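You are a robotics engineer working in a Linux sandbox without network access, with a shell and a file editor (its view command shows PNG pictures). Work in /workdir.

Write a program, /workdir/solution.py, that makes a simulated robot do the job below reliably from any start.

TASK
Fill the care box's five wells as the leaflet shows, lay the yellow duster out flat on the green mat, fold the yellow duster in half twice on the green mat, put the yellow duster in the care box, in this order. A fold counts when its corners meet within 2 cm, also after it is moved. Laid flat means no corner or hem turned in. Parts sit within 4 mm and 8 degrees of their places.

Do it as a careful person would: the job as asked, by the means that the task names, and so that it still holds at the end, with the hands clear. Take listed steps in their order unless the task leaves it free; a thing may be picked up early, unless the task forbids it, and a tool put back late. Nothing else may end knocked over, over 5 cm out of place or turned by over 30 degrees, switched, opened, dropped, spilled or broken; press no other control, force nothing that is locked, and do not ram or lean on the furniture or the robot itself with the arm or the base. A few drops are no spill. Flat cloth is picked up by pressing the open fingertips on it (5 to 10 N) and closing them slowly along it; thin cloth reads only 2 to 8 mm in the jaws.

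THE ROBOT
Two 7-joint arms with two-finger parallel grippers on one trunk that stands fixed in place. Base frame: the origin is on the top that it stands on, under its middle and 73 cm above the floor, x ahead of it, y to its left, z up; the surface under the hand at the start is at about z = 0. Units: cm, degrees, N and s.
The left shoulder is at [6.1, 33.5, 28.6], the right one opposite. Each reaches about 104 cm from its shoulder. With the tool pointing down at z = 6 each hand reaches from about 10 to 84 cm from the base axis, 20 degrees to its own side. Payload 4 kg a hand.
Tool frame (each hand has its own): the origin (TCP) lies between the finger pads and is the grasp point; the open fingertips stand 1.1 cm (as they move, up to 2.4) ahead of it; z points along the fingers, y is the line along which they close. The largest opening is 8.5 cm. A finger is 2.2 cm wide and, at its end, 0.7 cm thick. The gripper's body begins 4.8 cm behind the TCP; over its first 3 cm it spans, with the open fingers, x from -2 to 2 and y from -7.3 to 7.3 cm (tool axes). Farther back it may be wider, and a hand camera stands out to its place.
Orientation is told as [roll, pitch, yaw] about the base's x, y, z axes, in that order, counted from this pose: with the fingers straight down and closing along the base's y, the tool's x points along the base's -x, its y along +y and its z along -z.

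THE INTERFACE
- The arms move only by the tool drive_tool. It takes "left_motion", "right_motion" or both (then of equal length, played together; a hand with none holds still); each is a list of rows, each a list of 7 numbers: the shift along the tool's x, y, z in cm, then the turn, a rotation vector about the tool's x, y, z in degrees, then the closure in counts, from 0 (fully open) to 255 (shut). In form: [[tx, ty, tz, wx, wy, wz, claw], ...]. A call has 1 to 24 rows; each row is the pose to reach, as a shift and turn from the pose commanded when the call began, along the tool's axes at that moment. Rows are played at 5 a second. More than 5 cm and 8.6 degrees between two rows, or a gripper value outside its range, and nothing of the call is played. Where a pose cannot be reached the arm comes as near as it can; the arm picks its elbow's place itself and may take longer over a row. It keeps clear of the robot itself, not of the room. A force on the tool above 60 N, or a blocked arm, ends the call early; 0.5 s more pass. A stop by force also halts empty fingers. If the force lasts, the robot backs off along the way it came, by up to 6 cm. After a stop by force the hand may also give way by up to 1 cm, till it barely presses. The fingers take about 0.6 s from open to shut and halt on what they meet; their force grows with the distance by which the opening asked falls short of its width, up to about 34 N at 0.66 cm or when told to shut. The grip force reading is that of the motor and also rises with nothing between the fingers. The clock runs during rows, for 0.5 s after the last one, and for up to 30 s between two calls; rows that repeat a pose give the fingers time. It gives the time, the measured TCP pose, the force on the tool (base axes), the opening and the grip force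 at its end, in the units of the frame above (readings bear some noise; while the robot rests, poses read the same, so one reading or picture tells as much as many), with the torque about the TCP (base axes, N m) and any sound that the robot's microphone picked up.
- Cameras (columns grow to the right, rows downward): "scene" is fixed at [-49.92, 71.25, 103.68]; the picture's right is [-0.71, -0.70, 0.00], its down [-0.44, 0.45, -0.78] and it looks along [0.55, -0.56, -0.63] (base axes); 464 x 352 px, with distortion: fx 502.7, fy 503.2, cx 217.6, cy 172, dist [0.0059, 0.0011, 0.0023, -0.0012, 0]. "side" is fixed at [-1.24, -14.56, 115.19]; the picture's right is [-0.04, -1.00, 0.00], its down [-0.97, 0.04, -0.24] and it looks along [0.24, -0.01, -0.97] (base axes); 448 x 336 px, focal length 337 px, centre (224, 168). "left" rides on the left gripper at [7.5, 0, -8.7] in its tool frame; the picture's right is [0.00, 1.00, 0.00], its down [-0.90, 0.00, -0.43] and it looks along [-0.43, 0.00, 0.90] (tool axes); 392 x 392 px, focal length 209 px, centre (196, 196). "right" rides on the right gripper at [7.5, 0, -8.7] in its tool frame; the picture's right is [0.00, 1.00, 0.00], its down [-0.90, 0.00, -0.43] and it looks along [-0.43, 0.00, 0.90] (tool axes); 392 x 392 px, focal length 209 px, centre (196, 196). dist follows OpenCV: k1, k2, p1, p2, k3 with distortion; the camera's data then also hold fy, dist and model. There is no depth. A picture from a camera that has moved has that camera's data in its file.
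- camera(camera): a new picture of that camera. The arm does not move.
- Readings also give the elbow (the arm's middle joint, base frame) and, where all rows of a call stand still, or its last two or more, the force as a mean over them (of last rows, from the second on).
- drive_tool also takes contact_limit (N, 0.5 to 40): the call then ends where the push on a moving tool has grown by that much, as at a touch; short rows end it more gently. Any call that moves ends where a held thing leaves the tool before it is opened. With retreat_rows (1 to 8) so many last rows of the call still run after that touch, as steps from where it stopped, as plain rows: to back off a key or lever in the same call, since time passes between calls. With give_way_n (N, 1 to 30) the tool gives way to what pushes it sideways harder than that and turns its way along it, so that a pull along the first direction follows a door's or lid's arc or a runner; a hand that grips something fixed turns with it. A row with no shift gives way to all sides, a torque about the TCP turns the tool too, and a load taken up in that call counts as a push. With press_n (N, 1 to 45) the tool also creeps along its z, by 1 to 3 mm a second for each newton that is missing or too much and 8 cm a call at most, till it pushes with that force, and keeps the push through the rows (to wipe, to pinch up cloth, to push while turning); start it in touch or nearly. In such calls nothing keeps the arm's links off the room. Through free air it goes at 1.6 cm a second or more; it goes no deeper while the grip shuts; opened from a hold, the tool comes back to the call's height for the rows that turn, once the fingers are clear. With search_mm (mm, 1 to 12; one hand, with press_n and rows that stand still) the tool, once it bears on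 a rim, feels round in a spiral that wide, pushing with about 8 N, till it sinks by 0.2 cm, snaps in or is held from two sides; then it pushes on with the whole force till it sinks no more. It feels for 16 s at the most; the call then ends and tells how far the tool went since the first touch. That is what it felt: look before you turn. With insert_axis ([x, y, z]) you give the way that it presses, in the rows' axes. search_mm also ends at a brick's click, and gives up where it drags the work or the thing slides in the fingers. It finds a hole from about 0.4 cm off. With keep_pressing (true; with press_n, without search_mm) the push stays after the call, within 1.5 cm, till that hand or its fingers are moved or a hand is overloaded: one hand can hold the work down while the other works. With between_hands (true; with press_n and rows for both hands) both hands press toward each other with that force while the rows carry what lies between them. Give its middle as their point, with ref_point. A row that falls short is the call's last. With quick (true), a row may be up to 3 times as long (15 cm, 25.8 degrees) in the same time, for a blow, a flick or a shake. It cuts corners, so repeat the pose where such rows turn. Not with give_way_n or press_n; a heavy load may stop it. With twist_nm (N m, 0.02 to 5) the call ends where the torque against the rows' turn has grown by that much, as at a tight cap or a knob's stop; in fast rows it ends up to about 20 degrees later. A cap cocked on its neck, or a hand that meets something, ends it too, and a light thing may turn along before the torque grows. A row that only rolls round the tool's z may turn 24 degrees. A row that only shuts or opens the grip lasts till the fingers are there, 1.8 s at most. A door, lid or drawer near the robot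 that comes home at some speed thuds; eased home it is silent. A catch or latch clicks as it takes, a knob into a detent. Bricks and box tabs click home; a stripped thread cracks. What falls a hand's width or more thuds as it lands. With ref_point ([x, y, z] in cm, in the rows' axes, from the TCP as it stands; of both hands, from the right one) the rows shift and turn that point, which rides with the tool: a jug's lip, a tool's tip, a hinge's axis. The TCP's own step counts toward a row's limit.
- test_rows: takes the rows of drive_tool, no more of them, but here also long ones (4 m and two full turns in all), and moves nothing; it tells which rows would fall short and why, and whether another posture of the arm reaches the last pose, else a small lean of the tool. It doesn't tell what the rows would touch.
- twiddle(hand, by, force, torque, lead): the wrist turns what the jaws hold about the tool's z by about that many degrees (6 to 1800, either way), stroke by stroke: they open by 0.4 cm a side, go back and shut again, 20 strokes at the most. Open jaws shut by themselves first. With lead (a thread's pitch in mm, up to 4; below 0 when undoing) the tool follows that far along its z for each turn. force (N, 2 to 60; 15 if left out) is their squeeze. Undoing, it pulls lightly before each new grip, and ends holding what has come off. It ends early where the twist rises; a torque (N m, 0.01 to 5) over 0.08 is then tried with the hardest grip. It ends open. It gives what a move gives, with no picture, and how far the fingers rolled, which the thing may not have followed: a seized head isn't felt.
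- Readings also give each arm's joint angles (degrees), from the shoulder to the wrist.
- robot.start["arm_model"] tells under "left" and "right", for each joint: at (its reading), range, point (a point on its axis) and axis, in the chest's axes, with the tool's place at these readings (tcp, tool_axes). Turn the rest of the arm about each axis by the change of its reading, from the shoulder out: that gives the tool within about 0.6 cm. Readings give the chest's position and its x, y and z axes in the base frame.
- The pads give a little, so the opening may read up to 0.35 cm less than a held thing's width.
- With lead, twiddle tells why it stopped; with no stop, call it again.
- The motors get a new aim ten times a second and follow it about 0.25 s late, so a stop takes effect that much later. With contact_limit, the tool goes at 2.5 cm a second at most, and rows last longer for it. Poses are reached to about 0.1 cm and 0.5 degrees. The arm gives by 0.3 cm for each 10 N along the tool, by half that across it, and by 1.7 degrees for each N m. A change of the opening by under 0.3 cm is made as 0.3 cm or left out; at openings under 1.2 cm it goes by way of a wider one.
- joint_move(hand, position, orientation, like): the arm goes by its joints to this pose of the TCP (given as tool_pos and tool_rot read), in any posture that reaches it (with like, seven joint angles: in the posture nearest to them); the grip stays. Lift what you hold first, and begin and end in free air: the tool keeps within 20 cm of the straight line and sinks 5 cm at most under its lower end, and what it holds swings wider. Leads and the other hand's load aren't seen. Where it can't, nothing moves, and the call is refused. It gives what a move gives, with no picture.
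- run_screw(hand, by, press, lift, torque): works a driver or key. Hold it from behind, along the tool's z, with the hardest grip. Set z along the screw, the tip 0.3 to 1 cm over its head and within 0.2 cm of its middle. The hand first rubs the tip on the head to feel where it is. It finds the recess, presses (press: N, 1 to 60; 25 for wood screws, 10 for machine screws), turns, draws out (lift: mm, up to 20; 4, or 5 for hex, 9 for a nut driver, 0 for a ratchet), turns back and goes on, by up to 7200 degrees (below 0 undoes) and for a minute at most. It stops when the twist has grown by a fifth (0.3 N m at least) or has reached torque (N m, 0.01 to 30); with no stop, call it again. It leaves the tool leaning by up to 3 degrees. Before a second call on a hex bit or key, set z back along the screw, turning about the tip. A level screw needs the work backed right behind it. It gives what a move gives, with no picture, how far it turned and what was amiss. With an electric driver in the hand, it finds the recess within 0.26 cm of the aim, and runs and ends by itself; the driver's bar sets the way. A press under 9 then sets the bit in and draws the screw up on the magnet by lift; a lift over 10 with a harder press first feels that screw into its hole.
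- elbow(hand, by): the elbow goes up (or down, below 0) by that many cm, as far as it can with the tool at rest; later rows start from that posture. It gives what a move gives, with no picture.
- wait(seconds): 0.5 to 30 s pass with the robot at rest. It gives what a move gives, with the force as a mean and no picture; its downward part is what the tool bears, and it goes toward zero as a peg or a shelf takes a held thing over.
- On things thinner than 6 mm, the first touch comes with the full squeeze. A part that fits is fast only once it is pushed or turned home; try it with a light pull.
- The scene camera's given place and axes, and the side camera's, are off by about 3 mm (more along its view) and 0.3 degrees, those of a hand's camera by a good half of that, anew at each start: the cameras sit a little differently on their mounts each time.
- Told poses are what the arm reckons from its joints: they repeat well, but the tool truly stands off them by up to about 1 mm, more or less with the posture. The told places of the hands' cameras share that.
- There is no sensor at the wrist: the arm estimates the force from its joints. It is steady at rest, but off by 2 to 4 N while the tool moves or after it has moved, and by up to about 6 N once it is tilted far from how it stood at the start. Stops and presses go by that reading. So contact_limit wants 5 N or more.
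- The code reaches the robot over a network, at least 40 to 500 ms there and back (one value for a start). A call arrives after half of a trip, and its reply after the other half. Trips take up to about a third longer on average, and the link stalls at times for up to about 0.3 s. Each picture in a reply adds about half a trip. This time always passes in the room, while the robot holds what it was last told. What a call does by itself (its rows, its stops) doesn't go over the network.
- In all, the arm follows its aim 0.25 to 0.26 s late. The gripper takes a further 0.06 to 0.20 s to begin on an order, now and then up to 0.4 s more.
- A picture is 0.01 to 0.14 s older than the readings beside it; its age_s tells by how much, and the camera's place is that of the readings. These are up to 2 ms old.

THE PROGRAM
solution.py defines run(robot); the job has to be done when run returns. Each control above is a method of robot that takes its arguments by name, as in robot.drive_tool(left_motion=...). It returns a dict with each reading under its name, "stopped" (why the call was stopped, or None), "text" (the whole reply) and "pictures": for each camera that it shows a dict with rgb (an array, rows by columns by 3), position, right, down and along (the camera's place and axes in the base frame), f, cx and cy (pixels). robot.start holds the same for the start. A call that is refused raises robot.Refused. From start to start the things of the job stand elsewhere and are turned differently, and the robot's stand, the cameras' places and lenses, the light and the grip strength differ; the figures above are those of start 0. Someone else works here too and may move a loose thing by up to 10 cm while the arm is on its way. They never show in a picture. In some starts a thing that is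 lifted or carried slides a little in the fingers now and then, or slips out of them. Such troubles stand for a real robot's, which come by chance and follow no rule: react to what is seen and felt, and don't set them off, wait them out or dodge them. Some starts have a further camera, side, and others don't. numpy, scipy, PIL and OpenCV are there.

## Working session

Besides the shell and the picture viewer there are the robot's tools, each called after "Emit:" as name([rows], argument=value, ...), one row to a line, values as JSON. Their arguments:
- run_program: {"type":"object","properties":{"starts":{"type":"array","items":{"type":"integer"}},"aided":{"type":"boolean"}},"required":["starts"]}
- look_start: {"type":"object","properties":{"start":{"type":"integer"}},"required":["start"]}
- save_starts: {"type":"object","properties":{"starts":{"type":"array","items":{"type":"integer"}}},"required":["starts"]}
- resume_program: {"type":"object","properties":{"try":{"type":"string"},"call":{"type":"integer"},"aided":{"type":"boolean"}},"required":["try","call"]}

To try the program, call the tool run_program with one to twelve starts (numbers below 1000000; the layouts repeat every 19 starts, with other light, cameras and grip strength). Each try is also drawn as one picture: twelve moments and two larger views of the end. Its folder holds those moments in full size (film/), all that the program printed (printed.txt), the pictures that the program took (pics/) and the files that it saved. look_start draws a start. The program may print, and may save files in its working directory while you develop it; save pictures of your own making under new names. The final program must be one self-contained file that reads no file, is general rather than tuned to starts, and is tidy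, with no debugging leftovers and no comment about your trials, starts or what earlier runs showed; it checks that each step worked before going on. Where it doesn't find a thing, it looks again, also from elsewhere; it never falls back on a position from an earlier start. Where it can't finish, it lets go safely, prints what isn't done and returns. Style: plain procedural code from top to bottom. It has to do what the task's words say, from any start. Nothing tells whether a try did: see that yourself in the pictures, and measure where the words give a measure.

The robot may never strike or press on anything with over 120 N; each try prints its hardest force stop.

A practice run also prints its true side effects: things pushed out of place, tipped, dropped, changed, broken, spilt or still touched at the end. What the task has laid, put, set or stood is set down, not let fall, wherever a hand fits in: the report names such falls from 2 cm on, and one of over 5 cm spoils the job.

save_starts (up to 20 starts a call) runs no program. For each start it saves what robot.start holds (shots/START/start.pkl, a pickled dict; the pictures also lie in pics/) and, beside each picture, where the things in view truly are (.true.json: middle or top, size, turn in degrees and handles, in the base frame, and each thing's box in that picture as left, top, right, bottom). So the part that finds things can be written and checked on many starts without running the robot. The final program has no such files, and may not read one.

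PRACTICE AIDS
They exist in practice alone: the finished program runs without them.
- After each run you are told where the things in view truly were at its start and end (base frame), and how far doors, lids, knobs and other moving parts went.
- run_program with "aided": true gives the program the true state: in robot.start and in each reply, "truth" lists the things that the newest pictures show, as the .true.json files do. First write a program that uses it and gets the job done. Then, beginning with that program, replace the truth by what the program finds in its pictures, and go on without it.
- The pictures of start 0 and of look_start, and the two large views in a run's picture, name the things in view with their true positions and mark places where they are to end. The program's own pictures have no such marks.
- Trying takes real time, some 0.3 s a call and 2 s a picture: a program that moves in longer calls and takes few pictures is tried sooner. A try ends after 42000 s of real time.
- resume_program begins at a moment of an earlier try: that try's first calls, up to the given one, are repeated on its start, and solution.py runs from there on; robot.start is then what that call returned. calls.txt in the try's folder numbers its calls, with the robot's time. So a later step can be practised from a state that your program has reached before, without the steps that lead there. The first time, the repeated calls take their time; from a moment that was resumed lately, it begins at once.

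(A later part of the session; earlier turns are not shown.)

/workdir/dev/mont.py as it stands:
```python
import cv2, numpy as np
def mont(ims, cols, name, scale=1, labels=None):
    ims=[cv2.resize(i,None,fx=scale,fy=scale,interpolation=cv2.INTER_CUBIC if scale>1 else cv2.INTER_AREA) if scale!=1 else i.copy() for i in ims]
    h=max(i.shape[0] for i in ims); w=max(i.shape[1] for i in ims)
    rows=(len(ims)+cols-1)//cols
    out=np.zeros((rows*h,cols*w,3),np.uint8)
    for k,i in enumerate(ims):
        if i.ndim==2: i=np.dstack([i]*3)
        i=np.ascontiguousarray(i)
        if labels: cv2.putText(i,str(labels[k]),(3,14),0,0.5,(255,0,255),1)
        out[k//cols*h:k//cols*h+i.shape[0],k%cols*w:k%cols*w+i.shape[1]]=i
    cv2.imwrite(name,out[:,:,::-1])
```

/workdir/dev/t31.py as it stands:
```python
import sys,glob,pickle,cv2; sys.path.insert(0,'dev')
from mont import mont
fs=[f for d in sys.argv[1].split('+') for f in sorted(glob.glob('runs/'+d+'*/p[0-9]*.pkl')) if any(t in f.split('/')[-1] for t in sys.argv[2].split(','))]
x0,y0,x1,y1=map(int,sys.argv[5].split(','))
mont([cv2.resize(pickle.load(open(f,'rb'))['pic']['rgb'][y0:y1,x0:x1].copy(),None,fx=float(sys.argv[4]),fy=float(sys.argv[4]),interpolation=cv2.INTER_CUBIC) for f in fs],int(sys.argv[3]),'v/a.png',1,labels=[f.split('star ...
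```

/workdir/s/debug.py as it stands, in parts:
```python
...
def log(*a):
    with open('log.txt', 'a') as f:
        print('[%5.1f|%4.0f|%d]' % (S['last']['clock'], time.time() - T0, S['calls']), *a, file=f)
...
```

View /workdir/v/a.png

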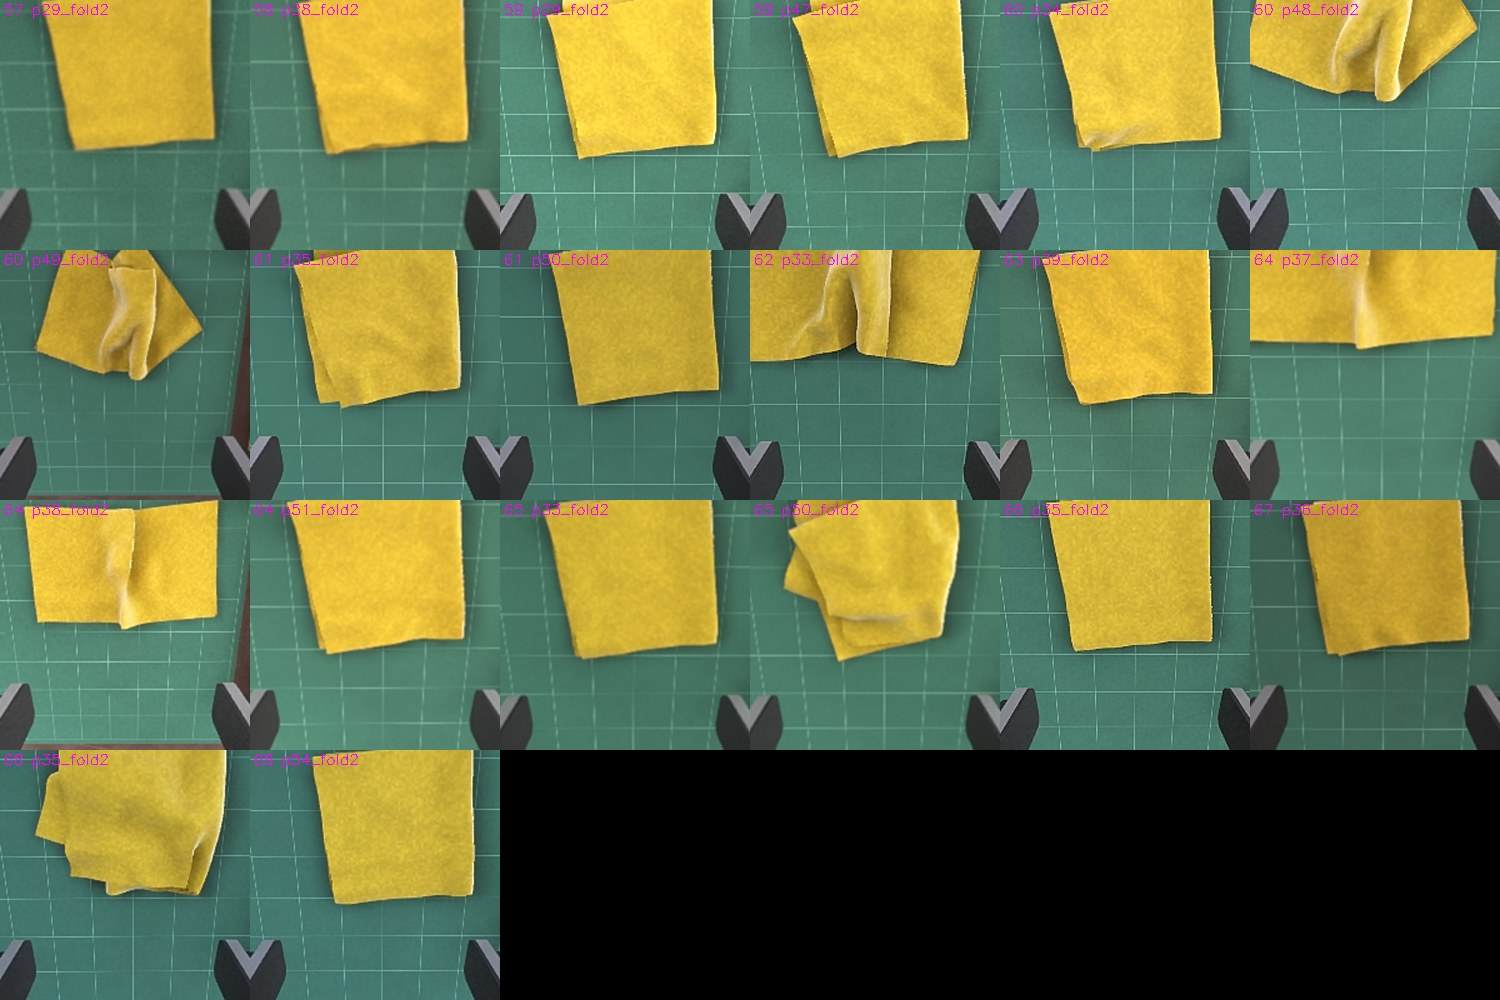

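```bash
cd /workdir && cat > dev/t36.py <<'E'
import sys,glob,re,ast,numpy as np
np.set_printoptions(precision=1,suppress=True,linewidth=200)
for d in sorted(glob.glob(sys.argv[1])):
    L=open(d+'/log.txt').read().split('\n'); on=False; last=None
    for l in L:
        m=re.search(r'\] (\w+) duster (\[\[.*\]\])',l)
        if 'RESULT fold1' in l: on=True; rows=[last]; continue
        if m:
            last=(m.group(1),np.array(ast.literal_eval(m.group(2))))
            if on:
                if last[0] in('op','smooth'):
                    on=False
                else: rows.append(last)
        if on and ('DONE' in l) or (not on and 'rows' in dir() and rows):
            if len(rows)>2:
                print('==',d[-2:],l[:20])
                for t,C in rows:
                    if t in sys.argv[2].split(','): print('  %-7s'%t,' '.join('(%5.1f %5.1f %4.1f)'%tuple(c) for c in C))
            rows=[]; on=False
E
python3 dev/t36.py 'runs/045_*' fold1,arch,hang,laid,fold2,stow
```

```text
== 57 [496.1|3143|273] DON
  fold1   ( 36.8 -10.1  0.3) ( 36.2 -10.2  0.5) ( 36.4  21.4  0.3) ( 36.6  21.8  0.3)
  arch    ( 39.3  -6.9  0.3) ( 38.9  -6.9  0.5) ( 39.0  18.5  0.4) ( 39.1  18.9  0.3)
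  hang    ( 35.0  25.3  4.3) ( 36.1  22.7  4.4) ( 35.2  29.3  5.8) ( 34.7  26.6  5.1)
  laid    ( 35.4  10.6  0.3) ( 38.5   6.9  0.3) ( 34.8  10.2  0.5) ( 34.7  10.5  0.3)
  fold2   ( 35.5  10.6  0.3) ( 38.4   6.9  0.3) ( 34.8  10.3  0.6) ( 34.7  10.6  0.3)
  stow    ( 38.5 -19.6  1.0) ( 38.3 -20.0  0.9) ( 37.9 -19.7  1.3) ( 37.9 -19.4  1.1)
== 58 [475.9|3074|233] DON
  fold1   ( 36.2  -5.3  0.4) ( 36.3  25.8  1.2) ( 36.5  26.7  0.3) ( 36.4  -5.2  0.3)
  arch    ( 39.2  -2.2  0.4) ( 39.1  23.3  1.1) ( 39.2  24.1  0.3) ( 39.3  -2.1  0.3)
  hang    ( 36.5  29.5  4.1) ( 34.1  32.6  6.9) ( 34.1  31.3  4.7) ( 35.7  30.6  4.1)
  laid    ( 34.5  14.2  0.4) ( 34.6  13.8  1.6) ( 34.2  15.2  0.6) ( 34.9  15.0  0.4)
  fold2   ( 34.5  14.3  0.4) ( 34.6  13.9  1.7) ( 34.2  15.3  0.5) ( 34.9  15.0  0.4)
  stow    ( 36.2 -16.8  1.0) ( 36.6 -16.5  2.3) ( 36.2 -15.8  1.1) ( 36.7 -16.0  1.0)
== 59 [479.6|3148|276] op 
  fold1   ( 36.7  37.0  0.7) ( 37.0   5.5  0.3) ( 36.5   5.5  0.6) ( 36.5  36.3  0.8)
  arch    ( 39.6  34.2  0.7) ( 39.4   8.7  0.3) ( 39.1   8.8  0.7) ( 39.5  33.4  0.8)
  hang    ( 35.2  44.3  5.1) ( 36.8  42.0  4.0) ( 36.6  41.3  4.1) ( 35.3  44.7  6.8)
  laid    ( 34.2  24.9  0.7) ( 36.4  25.5  0.5) ( 35.3  24.3  0.3) ( 34.5  24.0  0.7)
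  fold2   ( 34.2  25.1  0.7) ( 36.4  25.6  0.5) ( 35.3  24.5  0.3) ( 34.5  24.3  0.7)
== 59 [968.2|7558|498] op 
  fold1   ( 36.9  37.2  0.3) ( 36.5  36.4  0.7) ( 36.8   4.8  0.3) ( 37.3   5.5  0.3)
  arch    ( 39.0  33.8  0.3) ( 38.7  33.0  0.8) ( 38.7   8.7  0.4) ( 38.9   9.2  0.3)
  hang    ( 34.2  43.0  5.8) ( 34.1  43.8  7.7) ( 35.3  37.5  5.3) ( 35.8  39.7  5.1)
  laid    ( 34.3  25.0  0.5) ( 34.4  23.8  1.0) ( 35.0  24.0  0.3) ( 36.8  25.4  0.3)
  fold2   ( 34.3  25.1  0.4) ( 34.4  24.0  1.2) ( 35.0  24.1  0.3) ( 36.8  25.5  0.3)
== 60 [579.7|4269|319] op 
  fold1   ( 37.1   4.0  0.6) ( 36.5  35.7  0.3) ( 36.1  36.2  0.4) ( 36.4   4.4  0.5)
  arch    ( 39.6   7.2  0.7) ( 38.8  32.8  0.3) ( 38.4  33.2  0.5) ( 39.2   7.7  0.8)
  hang    ( 34.6  41.2  5.3) ( 37.0  43.2  5.7) ( 35.8  44.6  7.0) ( 36.2  38.6  5.4)
  laid    ( 35.0  24.8  0.3) ( 36.5  25.0  0.5) ( 35.3  24.2  0.5) ( 34.4  23.3  0.3)
  fold2   ( 35.0  24.9  0.3) ( 36.5  25.0  0.7) ( 35.3  24.2  0.6) ( 34.4  23.4  0.3)
== 60 [959.5|7638|500] op 
  fold1   ( 36.3  35.6  0.4) ( 36.4   4.2  0.7) ( 36.9   4.3  0.5) ( 36.5  36.0  0.4)
  arch    ( 42.3  31.5  1.1) ( 47.8   9.1  0.6) ( 47.7   8.9  0.4) ( 42.6  32.0  1.1)
  fold2   ( 44.8  33.2  0.9) ( 47.8   9.0  0.7) ( 47.7   8.7  0.5) ( 45.1  33.5  0.9)
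== 61 [531.3|2800|311] op 
  fold1   ( 36.8  14.4  0.3) ( 36.5  45.7  0.7) ( 37.4  46.3  0.3) ( 37.4  15.1  0.3)
  arch    ( 40.5  17.6  0.4) ( 40.2  44.0  0.7) ( 40.6  44.9  0.3) ( 40.5  17.8  0.3)
  arch    ( 40.8  18.5  0.4) ( 40.6  43.2  0.8) ( 40.9  44.1  0.3) ( 40.8  18.7  0.3)
  hang    ( 37.2  50.6  3.8) ( 35.6  54.3  7.4) ( 35.6  54.3  4.7) ( 37.1  50.7  4.0)
  laid    ( 36.4  35.3  0.5) ( 34.2  33.1  0.4) ( 34.7  35.7  0.3) ( 37.9  36.0  0.7)
  fold2   ( 36.4  35.4  0.5) ( 34.2  33.3  0.3) ( 34.7  35.8  0.3) ( 37.9  36.0  0.7)
== 61 [879.3|5938|472] DON
  fold1   ( 37.3  14.7  0.5) ( 36.8  14.3  0.6) ( 36.6  45.9  0.9) ( 37.0  46.1  0.6)
  arch    ( 39.7  18.3  0.5) ( 39.3  18.0  0.7) ( 38.8  42.9  1.0) ( 39.1  43.3  0.6)
  hang    ( 35.9  49.8  5.2) ( 35.4  49.0  5.2) ( 34.6  53.4  6.8) ( 35.7  53.6  5.5)
  laid    ( 36.0  34.1  0.3) ( 37.2  31.4  0.3) ( 34.8  34.4  1.5) ( 35.0  34.5  1.1)
  fold2   ( 36.0  34.1  0.3) ( 37.2  31.4  0.3) ( 34.9  34.6  1.9) ( 35.1  34.7  1.3)
  stow    ( 37.9   4.5  1.0) ( 37.4   4.4  0.9) ( 37.0   4.8  1.7) ( 37.1   4.9  1.3)
== 62 [596.6|3971|318] op 
  fold1   ( 36.2  46.5  0.6) ( 36.5  46.0  0.4) ( 37.4  14.5  0.3) ( 36.4  14.9  0.3)
  arch    ( 38.8  43.9  0.7) ( 39.0  43.5  0.5) ( 39.8  17.6  0.3) ( 39.2  18.0  0.3)
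  arch    ( 39.2  43.0  0.7) ( 39.3  42.7  0.5) ( 40.1  18.4  0.3) ( 39.6  18.9  0.3)
  fold2   ( 39.6  43.6  0.8) ( 39.6  43.0  0.6) ( 39.3  20.3  0.3) ( 39.0  20.5  0.3)
== 63 [603.6|4134|318] DON
  fold1   ( 36.4  26.6  0.3) ( 36.7  -4.9  0.3) ( 35.9  -5.6  0.3) ( 36.8  25.4  1.9)
  arch    ( 38.9  24.0  0.3) ( 39.0  -1.7  0.3) ( 38.5  -2.2  0.3) ( 39.7  22.7  2.0)
  hang    ( 34.2  30.2  4.5) ( 35.7  28.5  4.4) ( 34.8  27.9  4.6) ( 35.9  34.2  6.7)
  laid    ( 34.0  14.4  0.6) ( 35.5  14.3  1.0) ( 34.8  12.1  1.8) ( 34.8  13.8  3.3)
  fold2   ( 34.0  14.6  0.7) ( 35.5  14.4  1.0) ( 34.8  12.4  1.8) ( 35.0  14.2  3.3)
  stow    ( 36.4 -14.6  1.5) ( 37.6 -14.8  1.1) ( 36.3 -15.5  0.9) ( 37.4 -15.4  2.9)
== 64 [566.4|3887|269] op 
  fold1   ( 35.1  24.8  0.3) ( 39.0  26.5  1.7) ( 36.7  -4.7  0.3) ( 36.3  -6.0  1.1)
  hang    ( 61.8  31.7 28.8) ( 62.7  31.1  3.4) ( 62.8  -0.1  3.8) ( 61.3   0.0 28.9)
  laid    ( 25.2  31.2  1.2) ( 52.2  31.0  0.3) ( 52.3  -0.3  0.4) ( 24.7  -0.3  1.0)
== 64 [714.2|5013|326] op 
  fold1   ( 36.6  26.1  0.3) ( 42.2  26.4  2.0) ( 36.9  -4.2  0.3) ( 36.3  -5.3  0.6)
  hang    ( 61.4  30.2 28.7) ( 61.8  29.0  4.2) ( 62.8  -1.9  3.6) ( 61.5  -1.3 29.0)
  laid    ( 24.3  29.7  1.2) ( 52.0  29.1  0.3) ( 52.1  -2.0  1.4) ( 24.8  -1.7  1.2)
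== 64 [904.1|6321|406] op 
  fold1   ( 36.2  26.2  0.7) ( 36.9  26.0  0.5) ( 36.6  -5.4  0.3) ( 36.0  -5.2  0.7)
  arch    ( 39.4  24.6  0.9) ( 39.7  24.6  0.7) ( 40.9  -4.0  0.3) ( 40.6  -3.6  0.7)
  arch    ( 40.3  24.2  0.9) ( 40.5  24.2  0.7) ( 41.4  -3.6  0.3) ( 41.1  -3.3  0.7)
  arch    ( 41.2  24.0  1.0) ( 41.5  24.1  0.7) ( 42.3  -3.5  0.3) ( 41.9  -3.1  0.7)
  fold2   ( 41.2  24.1  0.9) ( 41.5  24.1  0.7) ( 42.3  -3.5  0.3) ( 42.0  -3.1  0.7)
== 64 [1223.6|8903|530] DO
  fold1   ( 37.2  -5.4  0.3) ( 36.7  -5.4  0.4) ( 36.2  26.0  0.8) ( 36.7  26.2  0.3)
  arch    ( 39.6  -2.4  0.3) ( 39.4  -2.2  0.4) ( 38.8  23.0  0.8) ( 38.8  23.3  0.3)
  hang    ( 36.8  29.0  4.3) ( 36.3  28.6  5.0) ( 34.7  33.3  6.0) ( 35.5  32.0  4.3)
  laid    ( 35.3  15.3  0.3) ( 34.7  13.8  0.3) ( 34.1  14.7  1.0) ( 34.6  15.6  0.5)
  fold2   ( 35.3  15.3  0.3) ( 34.7  13.9  0.3) ( 34.2  14.8  1.1) ( 34.7  15.7  0.5)
  stow    ( 37.4 -15.6  1.1) ( 36.9 -16.1  0.9) ( 36.6 -15.5  1.6) ( 36.7 -15.2  1.3)
== 65 [579.2|4371|314] op 
  fold1   ( 37.2  36.7  0.3) ( 37.1   4.9  0.3) ( 36.4   4.8  0.3) ( 36.5  36.4  0.3)
  arch    ( 40.0  34.4  0.3) ( 39.5   8.1  0.3) ( 39.0   8.1  0.3) ( 39.6  33.9  0.3)
  arch    ( 40.2  33.6  0.3) ( 39.9   9.0  0.3) ( 39.4   9.1  0.4) ( 39.9  33.1  0.3)
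  hang    ( 34.4  42.8  5.3) ( 36.2  41.7  4.4) ( 35.8  41.1  4.5) ( 35.0  44.6  6.9)
  laid    ( 34.5  25.2  0.6) ( 35.8  25.5  0.6) ( 34.7  24.2  0.4) ( 34.3  24.2  0.8)
  fold2   ( 34.5  25.3  0.5) ( 35.8  25.5  0.6) ( 34.7  24.3  0.4) ( 34.4  24.5  0.8)
  stow    ( 36.9  -5.1  1.4) ( 37.4  -5.2  1.2) ( 36.4  -6.3  1.1) ( 37.5  -6.3  1.6)
== 65 [881.7|7223|470] op 
  fold1   ( 36.6   4.7  0.7) ( 36.6  35.8  0.6) ( 36.9  36.4  0.8) ( 37.5   4.8  0.6)
  arch    ( 39.6   7.1  0.7) ( 39.7  33.3  0.7) ( 39.9  34.0  0.8) ( 40.3   7.1  0.5)
  arch    ( 40.0   7.9  0.7) ( 40.2  32.6  0.7) ( 40.3  33.3  0.8) ( 40.7   7.9  0.5)
  hang    ( 42.7  34.6  0.6) ( 36.8  41.5  8.0) ( 34.1  41.0  6.5) ( 42.6  36.5  0.3)
  laid    ( 44.0  28.2  0.4) ( 35.7  22.5  0.5) ( 34.0  23.8  0.9) ( 42.3  29.5  0.3)
  fold2   ( 44.0  28.2  0.4) ( 35.7  22.6  0.5) ( 34.0  23.9  0.9) ( 42.3  29.5  0.3)
== 66 [763.8|5313|328] DON
  fold1   ( 34.4  42.8  0.4) ( 34.5  11.3  0.5) ( 34.7  11.3  0.3) ( 34.7  43.2  0.5)
  arch    ( 37.0  40.1  0.5) ( 37.4  14.1  0.5) ( 37.3  14.1  0.3) ( 37.2  40.5  0.5)
  hang    ( 30.8  48.9  6.1) ( 30.8  47.0  4.7) ( 31.1  47.2  4.2) ( 30.7  49.1  5.2)
  laid    ( 30.2  30.4  1.2) ( 30.3  29.0  0.3) ( 30.6  30.8  0.3) ( 30.0  30.2  1.2)
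  fold2   ( 30.2  30.5  1.1) ( 30.3  29.1  0.3) ( 30.7  30.8  0.3) ( 30.0  30.3  1.0)
  stow    ( 32.2  -0.3  1.4) ( 32.5  -0.8  0.9) ( 32.7  -0.2  1.0) ( 32.0  -0.1  1.2)
== 67 [570.1|3555|300] DON
  fold1   ( 36.3  14.6  0.4) ( 36.0  46.0  0.3) ( 36.6  46.8  0.3) ( 36.7  14.9  0.3)
  arch    ( 39.4  17.7  0.5) ( 38.7  43.1  0.4) ( 39.1  44.0  0.3) ( 39.4  17.9  0.3)
  hang    ( 35.0  50.2  4.7) ( 33.4  53.3  8.2) ( 34.0  53.2  5.8) ( 35.1  51.0  5.0)
  laid    ( 34.5  34.0  0.4) ( 33.9  33.5  0.8) ( 34.0  34.9  0.5) ( 35.3  35.2  0.3)
  fold2   ( 34.5  34.1  0.4) ( 34.0  33.7  0.9) ( 34.1  35.0  0.5) ( 35.4  35.2  0.3)
  stow    ( 37.4   4.6  1.0) ( 37.1   4.5  1.4) ( 37.3   5.3  1.1) ( 38.2   5.3  0.9)
== 68 [538.9|3363|310] op 
  fold1   ( 34.1  10.7  0.4) ( 34.0  42.2  0.6) ( 34.8  42.6  0.3) ( 34.8  11.4  0.3)
  arch    ( 39.5  13.7  0.6) ( 39.1  40.2  0.8) ( 39.5  40.7  0.3) ( 39.6  14.2  0.4)
  hang    ( 31.7  42.5  5.7) ( 30.7  48.4  6.5) ( 35.4  45.5  1.0) ( 31.6  43.6  6.2)
  laid    ( 31.1  25.6  0.7) ( 31.7  30.1  0.3) ( 36.7  34.3  0.3) ( 30.5  26.4  0.3)
  fold2   ( 31.0  26.0  0.9) ( 32.2  30.7  0.3) ( 36.9  34.3  0.4) ( 30.4  26.6  0.4)
== 68 [725.4|4964|394] op 
  fold1   ( 33.4  41.9  0.3) ( 34.3  11.2  0.5) ( 35.1  11.0  0.7) ( 37.1  40.7  0.3)
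  hang    ( 56.9  43.4 28.5) ( 56.5  12.7 28.9) ( 57.2  12.1 27.7) ( 53.0  29.3 10.7)
  laid    ( 19.4  43.8  1.2) ( 19.9  12.5  1.1) ( 20.6  11.5  1.1) ( 38.5  30.3  1.6)
== 68 [982.7|7102|511] DON
  fold1   ( 34.4  42.5  0.3) ( 34.1  11.3  0.3) ( 35.0  11.2  0.3) ( 37.2  40.8  0.3)
  arch    ( 38.8  39.8  1.3) ( 39.1  14.8  0.5) ( 39.4  14.5  0.4) ( 39.4  38.7  0.3)
  hang    ( 32.4  46.6  5.8) ( 30.6  41.6  6.5) ( 30.8  41.3  6.0) ( 33.0  44.8  5.5)
  laid    ( 29.1  28.8  0.7) ( 29.1  26.9  0.4) ( 29.6  28.4  0.3) ( 29.5  29.1  0.3)
  fold2   ( 29.1  29.0  1.0) ( 29.1  27.1  0.5) ( 29.6  28.5  0.3) ( 29.6  29.1  0.3)
  stow    ( 32.3  -0.1  1.5) ( 32.3  -0.8  0.9) ( 32.7  -0.2  0.9) ( 32.7   0.1  1.0)
```

```bash
cd /workdir && cat > dev/t37.py <<'E'
import sys,glob,re,ast,numpy as np
for d in sorted(glob.glob(sys.argv[1])):
    print('==',d)
    for l in open(d+'/log.txt').read().split('\n'):
        m=re.search(r'\[ *([\d.]+)\|.*\] (\w+) duster (\[\[.*\]\]) (\S+) (\S+)',l)
        if m and m.group(2) in sys.argv[2].split(','):
            C=np.array(ast.literal_eval(m.group(3)))
            print('%6s %-6s'%(m.group(1),m.group(2)),' '.join('(%4.1f %4.1f %3.1f)'%tuple(c) for c in C),m.group(5),end=' ')
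            if m.group(2) in('hang','laid'): print()
        elif 'area' in l and 'cuts' in l: print(l.split('area')[1].replace('sides, cuts',''))
        elif 'pinched' in l or 'UNROLL' in l or 'SLIDE' in l: print('        ',l.split('] ',1)[1][:40])
        elif 'GRIPS' in l and len(sys.argv)>3: print('        ',l.split('] ',1)[1][:90])
E
python3 dev/t37.py 'runs/045_start6[34]' heap,op,smooth,fold1,fold2,stow | head -120
```

```text
== runs/045_start63
 294.6 heap   (35.0 56.0 0.1) (27.0 50.6 0.4) (15.2 47.2 0.1) (29.1 56.9 -5.9) 0.3  269  [ 7.7 24.9 17.6 27.6] [1.7 1.8 5.4 0.7]
         pinched [0.36] [0.36] gap 3.6 F 7
 326.0 op     (44.3 32.0 0.3) (50.3 14.1 0.3) (38.6  1.4 0.3) (39.5 17.0 0.3) 0.38  368  [27.7 14.  37.5 11.6] [1.3 3.4 1.8 1.2]
         pinched [0.4, 0.36] [0.25, 0.25] gap 4.2
 369.4 op     (22.5 28.9 0.6) (46.2 12.2 0.4) (27.0 -3.3 0.3) (38.3  7.2 0.3) 0.47  443  [29.  31.9 58.4 16.1] [ 0.7  4.5 18.3  2.5]
         pinched [0.4, 0.15] [0.21, 0.15] gap 2.8
         pinched [0.25] [0.25] gap 3.1 F 7
 419.6 op     (54.5 26.3 0.3) (54.9 -0.2 1.3) (25.3 -2.0 0.6) (27.5 27.6 1.4) 0.92  902  [27.3 31.2 32.7 30. ] [1.4 2.2 0.8 0.8]
         pinched [0.65, 0.51] [0.21, 0.25] gap 4.
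 460.0 op     (50.2 32.1 1.2) (52.6  2.5 1.3) (23.1 -2.5 0.3) (21.1 28.4 1.2) 0.97  957  [31.1 30.6 31.5 31.1] [0.6 1.  0.8 1.1]
 490.6 smooth (49.6 32.8 0.8) (53.2  2.2 1.1) (22.3 -2.9 0.3) (19.4 27.7 1.5) 0.98  963  [31.2 30.4 31.5 31. ] [0.  0.5 0.2 0.4]
         pinched [0.47, 0.61] [0.25, 0.25] gap 4.
 524.2 fold1  (36.4 26.6 0.3) (36.7 -4.9 0.3) (35.9 -5.6 0.3) (36.8 25.4 1.9) 0.5  497  [31.9 15.7 32.1 15.4] [0.2 0.7 0.3 0.1]
         pinched [0.68] [0.51] gap 4.4 F 6
 585.2 fold2  (34.0 14.6 0.7) (35.5 14.4 1.0) (34.8 12.4 1.8) (35.0 14.2 3.3) 0.26  258  [16.3 15.7 16.5 15.8] [0.3 1.  0.2 0.3]
         pinched [0.47] [0.4] gap 3.1 F 8
 603.6 stow   (36.4 -14.6 1.5) (37.6 -14.8 1.1) (36.3 -15.5 0.9) (37.4 -15.4 2.9) 0.26  258  [16.2 16.2 16.3 15.6] [0.2 0.5 0.1 0.3]
== runs/045_start64
 275.9 heap   (40.7 51.5 0.1) (32.2 49.3 1.0) (19.3 51.5 0.1) (38.0 54.9 1.2) 0.27  257  [ 6.8 24.7 14.8 28.7] [1.1 3.1 3.4 1.1]
         pinched [0.25] [0.25] gap 3.6 F 7
 305.8 op     (40.7 33.2 0.3) (47.3 10.0 0.3) (42.1 -0.5 0.3) (38.4 19.5 0.3) 0.34  323  [24.2 18.8 42.2  8.8] [0.2 6.4 1.3 1.3]
         pinched [0.45, 0.47] [0.4, 0.45] gap 4.2
 345.6 op     (21.7 22.0 0.3) (44.7  7.2 0.5) (44.6 -8.7 1.3) (33.3  4.6 0.3) 0.39  368  [24.4 22.9 12.8 33.1] [0.  0.2 2.8 6.3]
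         pinched [0.15, 0.28] [0.0, 0.28] gap 2.8
         pinched [0.25] [0.25] gap 3.1 F 7
 415.8 op     (56.2 24.5 0.3) (54.9  2.2 1.0) (23.8  3.5 0.3) (29.4 33.7 1.8) 0.84  820  [24.8 29.6 29.2 31.7] [0.7 1.9 1.1 0.3]
         pinched [0.33, 0.4] [0.25, 0.33] gap 4.2
 458.4 op     (26.3 31.6 0.3) (55.5 29.6 0.8) (55.8 -1.0 0.4) (24.6  0.4 1.1) 0.96  928  [31.1 29.1 31.  30.8] [0.5 0.4 0.7 0.5]
 489.1 smooth (26.8 28.7 0.3) (57.8 27.9 0.3) (56.8 -3.4 0.3) (25.2 -2.2 1.2) 0.99  959  [31.  30.3 31.3 31.2] [0.2 0.6 0.4 0.1]
         pinched [0.25, 0.28] [0.25, 0.28] gap 4.
 524.1 fold1  (35.1 24.8 0.3) (39.0 26.5 1.7) (36.7 -4.7 0.3) (36.3 -6.0 1.1) 0.53  510  [31.2 16.8 32.6 15.5] [0.2 1.8 0.5 0.4]
         pinched [0.28, 0.33] [0.2, 0.28] gap 4.2
 566.4 op     (21.8 30.2 0.3) (52.1 31.0 0.3) (52.1 -0.5 0.4) (23.0  0.4 0.3) 0.9  882  [31.5 28.8 31.2 27.4] [0.3 0.4 0.2 0.7]
         pinched [0.25, 0.53] [0.25, 0.25] gap 4.
 605.8 op     (24.8 28.9 0.3) (55.6 29.1 0.5) (55.8 -2.2 0.4) (24.8 -2.2 0.5) 0.98  958  [31.4 30.3 31.4 30.8] [0.2 0.7 0.5 0.6]
 638.5 smooth (26.4 25.6 0.3) (57.7 25.0 0.3) (57.1 -6.2 0.3) (25.7 -5.7 0.4) 1.0  968  [31.2 30.5 31.5 31.2] [0.3 0.6 0.5 0.2]
         pinched [0.25, 0.35] [0.25, 0.25] gap 4.
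 673.4 fold1  (36.6 26.1 0.3) (42.2 26.4 2.0) (36.9 -4.2 0.3) (36.3 -5.3 0.6) 0.51  488  [30.8 15.6 32.3 15.6] [1.  1.2 0.8 0.4]
         pinched [0.28, 0.33] [0.25, 0.28] gap 4.
 714.2 op     (21.7 28.8 0.3) (51.9 29.1 0.3) (52.1 -2.0 1.4) (22.1 -0.6 0.3) 0.9  879  [31.  28.3 31.4 27.7] [0.4 0.2 0.2 0.1]
         pinched [0.28, 0.25] [0.28, 0.25] gap 4.
 754.9 op     (26.4 29.5 0.3) (56.5 27.8 0.6) (56.4 -2.6 1.3) (26.1 -0.9 0.4) 0.94  926  [30.4 30.4 31.4 29.9] [0.5 0.9 1.  0.4]
 787.4 smooth (27.7 28.3 0.3) (59.0 25.1 0.3) (56.3 -6.0 0.9) (25.0 -3.1 0.5) 1.0  968  [31.1 30.6 31.6 31.2] [0.5 0.5 0.5 0.2]
         pinched [0.25, 0.25] [0.25, 0.25] gap 4.
 816.5 fold1  (36.2 26.2 0.7) (36.9 26.0 0.5) (36.6 -5.4 0.3) (36.0 -5.2 0.7) 0.53  495  [31.6 15.4 31.6 15.8] [0.1 0.4 0.3 0.1]
         pinched [0.33] [0.33] gap 4.4 F 6
 871.9 fold2  (41.2 24.1 0.9) (41.5 24.1 0.7) (42.3 -3.5 0.3) (42.0 -3.1 0.7) 0.43  413  [25.8 15.6 27.3 15.7] [0.1 0.7 0.8 0.1]
         pinched [0.75] [0.2] gap 3.6 F 7
 904.1 op     (43.4  2.7 0.3) (39.1 10.8 0.3) (48.6 30.4 0.3) (47.7 31.8 0.7) 0.34  319  [33.8 14.4 27.4  8.8] [3.  1.  1.3 1.2]
         pinched [0.72, 0.25] [0.68, 0.25] gap 4.
 942.3 op     (49.9 -1.2 0.3) (35.8  9.0 0.3) (55.7 27.9 0.3) (55.4 29.1 0.5) 0.45  433  [33.3 11.8 26.9 19.1] [1.3 0.1 4.5 1. ]
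         pinched [0.47, 0.28] [0.47, 0.28] gap 2.
 981.6 op     (50.2 -0.9 0.3) (35.5  9.1 0.3) (55.5 28.4 0.3) (55.3 29.4 0.3) 0.46  438  [33.3 11.7 27.3 19.2] [1.1 0.1 4.5 1.1]
         pinched [0.28, 0.28] [0.28, 0.28] gap 3.
1026.3 op     (49.3 -0.5 0.3) (36.9 -5.5 0.3) (27.8 23.2 1.2) (56.6 28.9 0.3) 0.72  706  [30.  28.6 29.9 19.3] [0.2 0.6 0.5 0.2]
         pinched [0.35, 0.28] [0.25, 0.28] gap 4.
1080.7 op     (51.5 -0.1 0.3) (21.8 -0.2 0.3) (22.4 30.5 0.5) (52.1 30.9 0.3) 0.96  934  [31.1 30.6 30.9 30.1] [0.4 1.3 0.9 0.9]
1112.6 smooth (53.1 -3.8 0.3) (22.4 -2.8 0.3) (23.3 28.5 0.7) (54.4 27.7 0.3) 0.99  961  [31.1 30.6 31.2 31.1] [0.3 0.5 0.5 0.5]
         pinched [0.25, 0.35] [0.25, 0.25] gap 4.
1148.3 fold1  (37.2 -5.4 0.3) (36.7 -5.4 0.4) (36.2 26.0 0.8) (36.7 26.2 0.3) 0.53  491  [31.3 15.7 32.  15.5] [0.1 0.7 0.7 0.1]
         pinched [0.4] [0.4] gap 4.4 F 6
1201.4 fold2  (35.3 15.3 0.3) (34.7 13.9 0.3) (34.2 14.8 1.1) (34.7 15.7 0.5) 0.27  269  [16.7 16.4 16.8 15.8] [0.4 0.8 0.3 0.3]
         pinched [0.65] [0.4] gap 3.1 F 8
1223.6 stow   (37.4 -15.6 1.1) (36.9 -16.1 0.9) (36.6 -15.5 1.6) (36.7 -15.2 1.3) 0.26  267  [16.2 16.5 16.7 15.8] [0.2 0.4 0.4 0. ]
```

```bash
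cd /workdir && python3 dev/t31.py '045_start63+045_start64+045_start68' smooth,fold1 8 0.75 71,45,321,295
```

```text
(no output)
```

View /workdir/v/a.png

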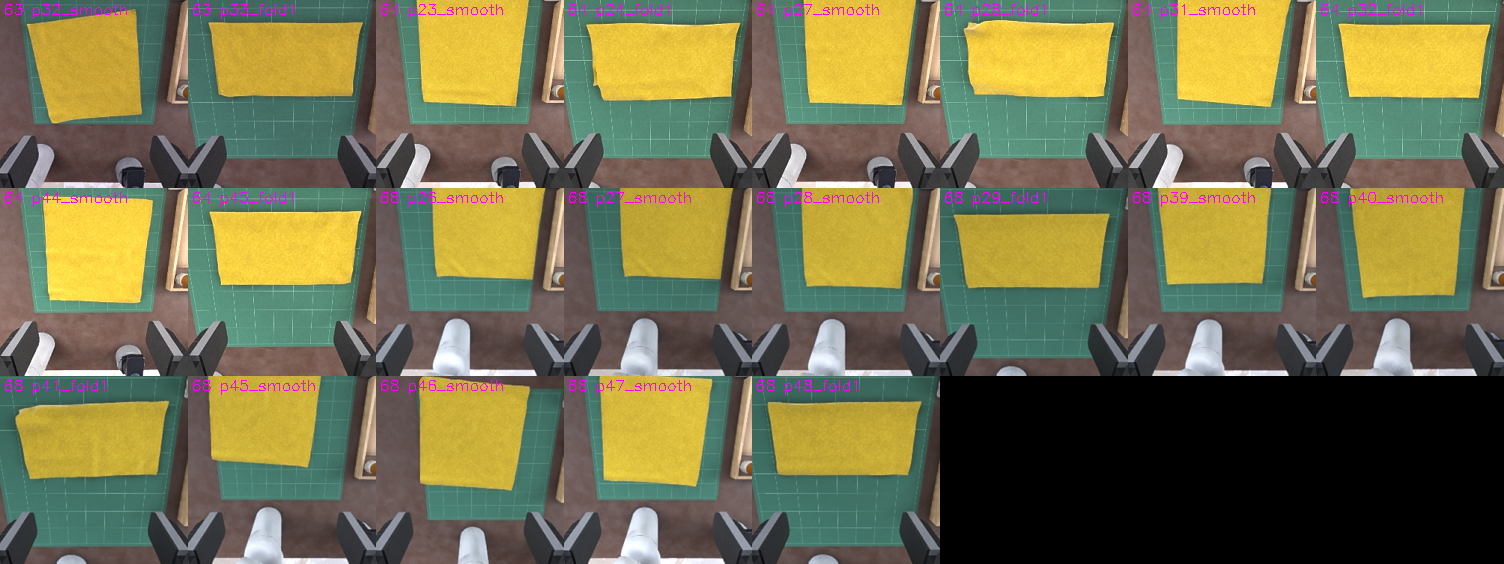

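```bash
cd /workdir && cat > dev/t38.py <<'E'
import sys,glob,re,ast,numpy as np
for d in sorted(glob.glob(sys.argv[1])):
    on=False
    for l in open(d+'/log.txt').read().split('\n'):
        m=re.search(r'\[ *([\d.]+)\|.*\] (\w+) duster (\[\[.*\]\]) (\S+) (\S+)',l)
        if m: last=np.array(ast.literal_eval(m.group(3)))
        if 'RESULT flat' in l: on=True; rows=[('flat',last)]; extra=''
        elif on and m: rows.append((m.group(2),last))
        elif on and 'GRIPS' in l: extra+=l.split('GRIPS')[1]
        elif on and ('SHORT' in l or 'pinched' in l): extra+=' | '+l.split('] ',1)[1][:120]
        elif on and 'RESULT fold1' in l:
            on=False; print('==',d[-2:],l.split('fold1')[1][:10],extra)
            F=rows[0][1]; o=sorted(range(4),key=lambda i:(F[i,0]<F[:,0].mean(),F[i,1]<F[:,1].mean()))
            for t,C in rows:
                if t in sys.argv[2].split(','): print('   %-6s'%t,' '.join('%d(%4.1f %4.1f %3.1f)'%(i,*C[i]) for i in o))
E
python3 dev/t38.py 'runs/045_*' flat,hang,fold1 | cut -c1-190
```

```text
== 57  [0.4, 0.6  [39.71 20.98  0.35] [39.64 -6.6   0.35] cost 7 spin 0 (-90, 0) (90, 0) | pinched [0.24, 0.24] [0.24, 0.24] gap 4.6 F 10
   flat   3(55.3 23.1 1.3) 0(55.4 -8.4 0.7) 2(23.9 22.6 0.3) 1(24.0 -8.8 0.4)
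   hang   3(24.7 21.5 2.8) 0(24.6 -9.9 2.8) 2(23.3 21.5 2.9) 1(23.2 -10.1 2.9)
   fold1  3(36.6 21.8 0.3) 0(36.8 -10.1 0.3) 2(36.4 21.4 0.3) 1(36.2 -10.2 0.5)
== 58  [0.2, 1.3  [41.63 25.93  0.35] [41.54 -1.53  0.35] cost 7 spin 0 (90, 0) (90, 0) | pinched [0.55, 0.25] [0.25, 0.25] gap 4.6 F 10
   flat   2(57.3 28.1 0.6) 3(57.4 -3.5 0.7) 1(25.6 27.2 0.9) 0(25.8 -3.9 0.3)
   hang   2(23.6 26.4 2.6) 3(23.9 -5.3 2.9) 1(22.7 25.6 2.6) 0(23.8 -5.5 3.0)
   fold1  2(36.5 26.7 0.3) 3(36.4 -5.2 0.3) 1(36.3 25.8 1.2) 0(36.2 -5.3 0.4)
== 59  [0.6, 0.7  [35.16 39.33  0.35] [37.66 12.13  0.35] cost 5 spin -5 (95, 0) (95, 0) | pinched [0.24, 0.52] [0.24, 0.24] gap 4.6 F 10
   flat   0(50.7 43.4 0.3) 1(53.7 12.3 0.5) 3(19.4 39.8 0.6) 2(22.5  9.2 0.5)
   hang   0(23.6 37.1 2.7) 1(23.5  5.7 2.9) 3(23.1 36.4 2.9) 2(23.1  5.5 2.9)
   fold1  0(36.7 37.0 0.7) 1(37.0  5.5 0.3) 3(36.5 36.3 0.8) 2(36.5  5.5 0.6)
== 59  [0.9, 1.0  [38.2  35.82  0.35] [37.96  8.79  0.35] cost 5 spin 1 (89, 0) (89, 0) | pinched [0.28, 0.48] [0.28, 0.24] gap 4.6 F 10
   flat   0(54.1 38.6 0.7) 3(53.9  7.5 0.3) 1(23.0 37.9 0.5) 2(22.5  6.5 0.3)
   hang   0(23.3 37.3 2.9) 3(23.3  5.9 2.8) 1(22.9 36.4 2.8) 2(23.1  5.0 2.9)
   fold1  0(36.9 37.2 0.3) 3(37.3  5.5 0.3) 1(36.5 36.4 0.7) 2(36.8  4.8 0.3)
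== 60  [0.6, 0.8  [42.09 38.81  0.35] [40.95 11.68  0.35] cost 5 spin 2 (88, 0) (88, 0) | pinched [0.24, 0.24] [0.24, 0.24] gap 4.6 F 10
   flat   1(57.8 39.7 0.3) 0(56.1  8.5 0.3) 2(26.2 42.2 0.3) 3(24.8 10.4 0.3)
   hang   1(23.8 35.8 3.0) 0(24.8  4.2 3.1) 2(23.5 36.4 2.8) 3(24.1  4.6 3.0)
   fold1  1(36.5 35.7 0.3) 0(37.1  4.0 0.6) 2(36.1 36.2 0.4) 3(36.4  4.4 0.5)
== 60  [0.4, 0.5  [40.16 37.71  0.35] [40.33 10.55  0.35] cost 5 spin -0 (90, 0) (90, 0) | pinched [0.24, 0.24] [0.24, 0.24] gap 4.6 F 10
   flat   3(55.7 40.2 0.3) 2(56.0  8.7 0.3) 0(24.4 39.6 0.3) 1(24.6  8.0 0.3)
   hang   3(23.4 36.2 3.1) 2(24.3  4.5 3.2) 0(23.3 35.9 3.3) 1(24.2  4.4 3.2)
   fold1  3(36.5 36.0 0.4) 2(36.9  4.3 0.5) 0(36.3 35.6 0.4) 1(36.4  4.2 0.7)
== 61  [0.9, 1.2  [44.52 44.43  0.35] [45.05 17.3   0.35] cost 5 spin -1 (91, 0) (91, 0) | pinched [0.24, 0.24] [0.24, 0.24] gap 4.6 F 10
   flat   2(60.1 46.7 0.7) 3(60.8 16.3 0.3) 1(28.6 45.7 0.3) 0(29.5 14.3 0.3)
   hang   2(23.8 46.3 2.7) 3(24.7 15.5 2.9) 1(22.7 45.7 2.7) 0(25.1 14.7 3.1)
   fold1  2(37.4 46.3 0.3) 3(37.4 15.1 0.3) 1(36.5 45.7 0.7) 0(36.8 14.4 0.3)
== 61  [0.5, 0.6  [38.69 46.47  0.35] [38.02 19.08  0.35] cost 5 spin 1 (89, 0) (89, 0) | pinched [0.48, 0.51] [0.24, 0.24] gap 4.6 F 10
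   flat   3(54.7 48.0 0.4) 0(53.9 16.8 0.3) 2(23.4 48.5 0.3) 1(22.6 16.8 0.3)
   hang   3(23.8 46.2 2.9) 0(24.7 14.8 3.1) 2(23.5 46.0 2.9) 1(24.4 14.4 3.0)
   fold1  3(37.0 46.1 0.6) 0(37.3 14.7 0.5) 2(36.6 45.9 0.9) 1(36.8 14.3 0.6)
== 62  [0.6, 1.1  [41.74 45.11  0.35] [42.44 17.88  0.35] cost 5 spin -1 (91, 0) (91, 0) | pinched [0.35, 0.53] [0.24, 0.24] gap 4.6 F 10
   flat   1(57.4 47.6 0.3) 2(57.7 16.5 1.6) 0(25.9 47.3 0.3) 3(26.8 15.5 0.3)
   hang   1(22.2 46.2 3.0) 2(24.5 14.7 3.6) 0(21.0 46.5 2.9) 3(23.8 15.6 2.9)
   fold1  1(36.5 46.0 0.4) 2(37.4 14.5 0.3) 0(36.2 46.5 0.6) 3(36.4 14.9 0.3)
== 63  [1.1, 2.0  [34.35 28.59  0.35] [37.74  1.45  0.35] cost 7 spin -7 (97, 0) (97, 0) | pinched [0.47, 0.61] [0.25, 0.25] gap 4.6 F 10
   flat   0(49.6 32.8 0.8) 1(53.2  2.2 1.1) 3(19.4 27.7 1.5) 2(22.3 -2.9 0.3)
   hang   0(22.8 26.5 2.8) 1(24.0 -4.7 3.2) 3(20.9 25.4 3.8) 2(23.2 -5.6 2.9)
   fold1  0(36.4 26.6 0.3) 1(36.7 -4.9 0.3) 3(36.8 25.4 1.9) 2(35.9 -5.6 0.3)
== 64  [1.6, 4.5  [42.75 26.44  0.35] [41.27 -0.65  0.35] cost 7 spin 3 (87, 0) (87, 0) | pinched [0.25, 0.28] [0.25, 0.28] gap 4.6 F 10
   flat   1(57.8 27.9 0.3) 2(56.8 -3.4 0.3) 0(26.8 28.7 0.3) 3(25.2 -2.2 1.2)
   hang   1(23.1 26.7 4.6) 2(23.1 -4.9 2.9) 0(23.1 24.8 1.4) 3(20.2 -4.5 3.0)
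   fold1  1(39.0 26.5 1.7) 2(36.7 -4.7 0.3) 0(35.1 24.8 0.3) 3(36.3 -6.0 1.1)
== 64  [1.3, 5.9  [42.43 23.56  0.35] [41.59 -3.77  0.35] cost 7 spin 2 (88, 0) (88, 0) | pinched [0.25, 0.35] [0.25, 0.25] gap 4.6 F 10
   flat   1(57.7 25.0 0.3) 2(57.1 -6.2 0.3) 0(26.4 25.6 0.3) 3(25.7 -5.7 0.4)
   hang   1(24.9 23.6 4.7) 2(24.3 -4.4 2.9) 0(24.3 26.0 3.2) 3(22.5 -5.3 2.8)
   fold1  1(42.2 26.4 2.0) 2(36.9 -4.2 0.3) 0(36.6 26.1 0.3) 3(36.3 -5.3 0.6)
== 64  [0.7, 0.8  [43.69 24.95  0.35] [41.16 -2.28  0.35] cost 7 spin 5 (85, 0) (85, 0) | pinched [0.25, 0.25] [0.25, 0.25] gap 4.6 F 10
   flat   1(59.0 25.1 0.3) 2(56.3 -6.0 0.9) 0(27.7 28.3 0.3) 3(25.0 -3.1 0.5)
   hang   1(23.0 25.9 3.1) 2(24.4 -5.7 3.1) 0(22.8 26.2 2.7) 3(22.9 -5.2 2.8)
   fold1  1(36.9 26.0 0.5) 2(36.6 -5.4 0.3) 0(36.2 26.2 0.7) 3(36.0 -5.2 0.7)
== 64  [0.5, 0.7  [38.81 26.13  0.35] [38.03 -1.02  0.35] cost 7 spin 2 (88, 0) (88, 0) | pinched [0.25, 0.35] [0.25, 0.25] gap 4.6 F 10
   flat   3(54.4 27.7 0.3) 0(53.1 -3.8 0.3) 2(23.3 28.5 0.7) 1(22.4 -2.8 0.3)
   hang   3(23.7 26.3 2.9) 0(23.0 -5.2 3.2) 2(23.1 26.2 3.1) 1(22.8 -5.4 3.3)
   fold1  3(36.7 26.2 0.3) 0(37.2 -5.4 0.3) 2(36.2 26.0 0.8) 1(36.7 -5.4 0.4)
== 65  [0.7, 0.8  [41.4  35.17  0.35] [43.04  7.94  0.35] cost 6 spin -3 (93, 0) (93, 0) | pinched [0.25, 0.59] [0.25, 0.25] gap 4.6 F 10
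   flat   0(56.6 38.3 0.6) 1(59.0  7.3 0.7) 3(25.4 36.0 0.3) 2(27.6  4.6 0.3)
   hang   0(24.8 36.5 3.0) 1(26.0  5.4 3.3) 3(24.4 36.2 3.1) 2(24.3  4.9 3.0)
   fold1  0(37.2 36.7 0.3) 1(37.1  4.9 0.3) 3(36.5 36.4 0.3) 2(36.4  4.8 0.3)
== 65  [0.7, 0.9  [35.14 37.77  0.35] [38.45 10.53  0.35] cost 5 spin -7 (97, 0) (97, 0) | pinched [0.25, 0.59] [0.25, 0.25] gap 4.6 F 10
   flat   2(50.6 41.8 0.3) 3(54.2 10.5 0.3) 1(19.5 37.4 0.3) 0(23.1  6.4 0.5)
   hang   2(22.6 36.3 2.9) 3(23.8  5.0 3.0) 1(22.2 35.8 3.0) 0(23.6  4.7 2.7)
   fold1  2(36.9 36.4 0.8) 3(37.5  4.8 0.6) 1(36.6 35.8 0.6) 0(36.6  4.7 0.7)
== 66  [0.3, 0.5  [38.09 38.51  0.35] [39.4  11.05  0.35] cost 5 spin -3 (93, 0) (93, 0) | pinched [0.24, 0.24] [0.24, 0.24] gap 4.6 F 10
   flat   3(53.6 41.6 0.3) 2(55.4 10.0 0.3) 0(22.5 39.7 0.3) 1(24.2  8.2 0.3)
   hang   3(21.3 43.1 3.1) 2(21.8 11.4 3.1) 0(21.3 42.9 3.4) 1(21.3 11.5 3.2)
   fold1  3(34.7 43.2 0.5) 2(34.7 11.3 0.3) 0(34.4 42.8 0.4) 1(34.5 11.3 0.5)
== 67  [0.5, 1.0  [39.28 42.98  0.35] [40.04 15.69  0.35] cost 5 spin -2 (92, 0) (92, 0) | pinched [0.23, 0.57] [0.23, 0.23] gap 4.6 F 10
   flat   2(54.7 45.8 0.3) 3(55.7 14.2 0.5) 1(23.1 44.1 0.3) 0(24.5 12.7 0.3)
   hang   2(24.0 46.7 2.9) 3(23.7 14.9 3.0) 1(23.8 45.8 2.8) 0(22.9 14.5 3.0)
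   fold1  2(36.6 46.8 0.3) 3(36.7 14.9 0.3) 1(36.0 46.0 0.3) 0(36.3 14.6 0.4)
== 68  [0.9, 1.0  [38.97 39.27  0.35] [38.32 11.77  0.35] cost 5 spin 1 (89, 0) (89, 0) | pinched [0.39, 0.44] [0.23, 0.23] gap 4.6 F 10
   flat   2(54.1 40.5 0.8) 3(53.4  9.9 0.3) 1(22.6 41.0 0.3) 0(22.0  9.6 0.3)
   hang   2(22.0 42.6 3.0) 3(21.0 11.9 3.0) 1(21.0 42.0 2.9) 0(20.8 10.8 2.7)
   fold1  2(34.8 42.6 0.3) 3(34.8 11.4 0.3) 1(34.0 42.2 0.6) 0(34.1 10.7 0.4)
== 68  [0.8, 3.9  [35.01 42.84  0.35] [35.56 15.46  0.35] cost 5 spin -1 (91, 0) (91, 0) | pinched [0.23, 0.36] [0.23, 0.23] gap 4.6 F 10
   flat   3(50.2 44.6 0.8) 2(50.9 13.1 0.3) 0(18.7 44.2 0.4) 1(19.3 13.3 0.3)
   hang   3(25.7 40.9 5.9) 2(21.6 11.5 3.0) 0(19.8 42.8 3.1) 1(20.8 11.6 2.8)
   fold1  3(37.1 40.7 0.3) 2(35.1 11.0 0.7) 0(33.4 41.9 0.3) 1(34.3 11.2 0.5)
== 68  [0.9, 3.3  [36.69 43.61  0.35] [35.01 16.26  0.35] cost 5 spin 4 (86, 0) (86, 0) | pinched [0.23, 0.44] [0.23, 0.23] gap 4.6 F 10
   flat   3(51.3 43.4 1.6) 2(50.0 13.3 0.3) 0(20.9 46.4 0.3) 1(18.6 15.4 0.3)
   hang   3(24.5 40.3 5.9) 2(21.8 11.5 3.2) 0(21.7 42.9 3.7) 1(21.9 11.7 2.9)
   fold1  3(37.2 40.8 0.3) 2(35.0 11.2 0.3) 0(34.4 42.5 0.3) 1(34.1 11.3 0.3)
```

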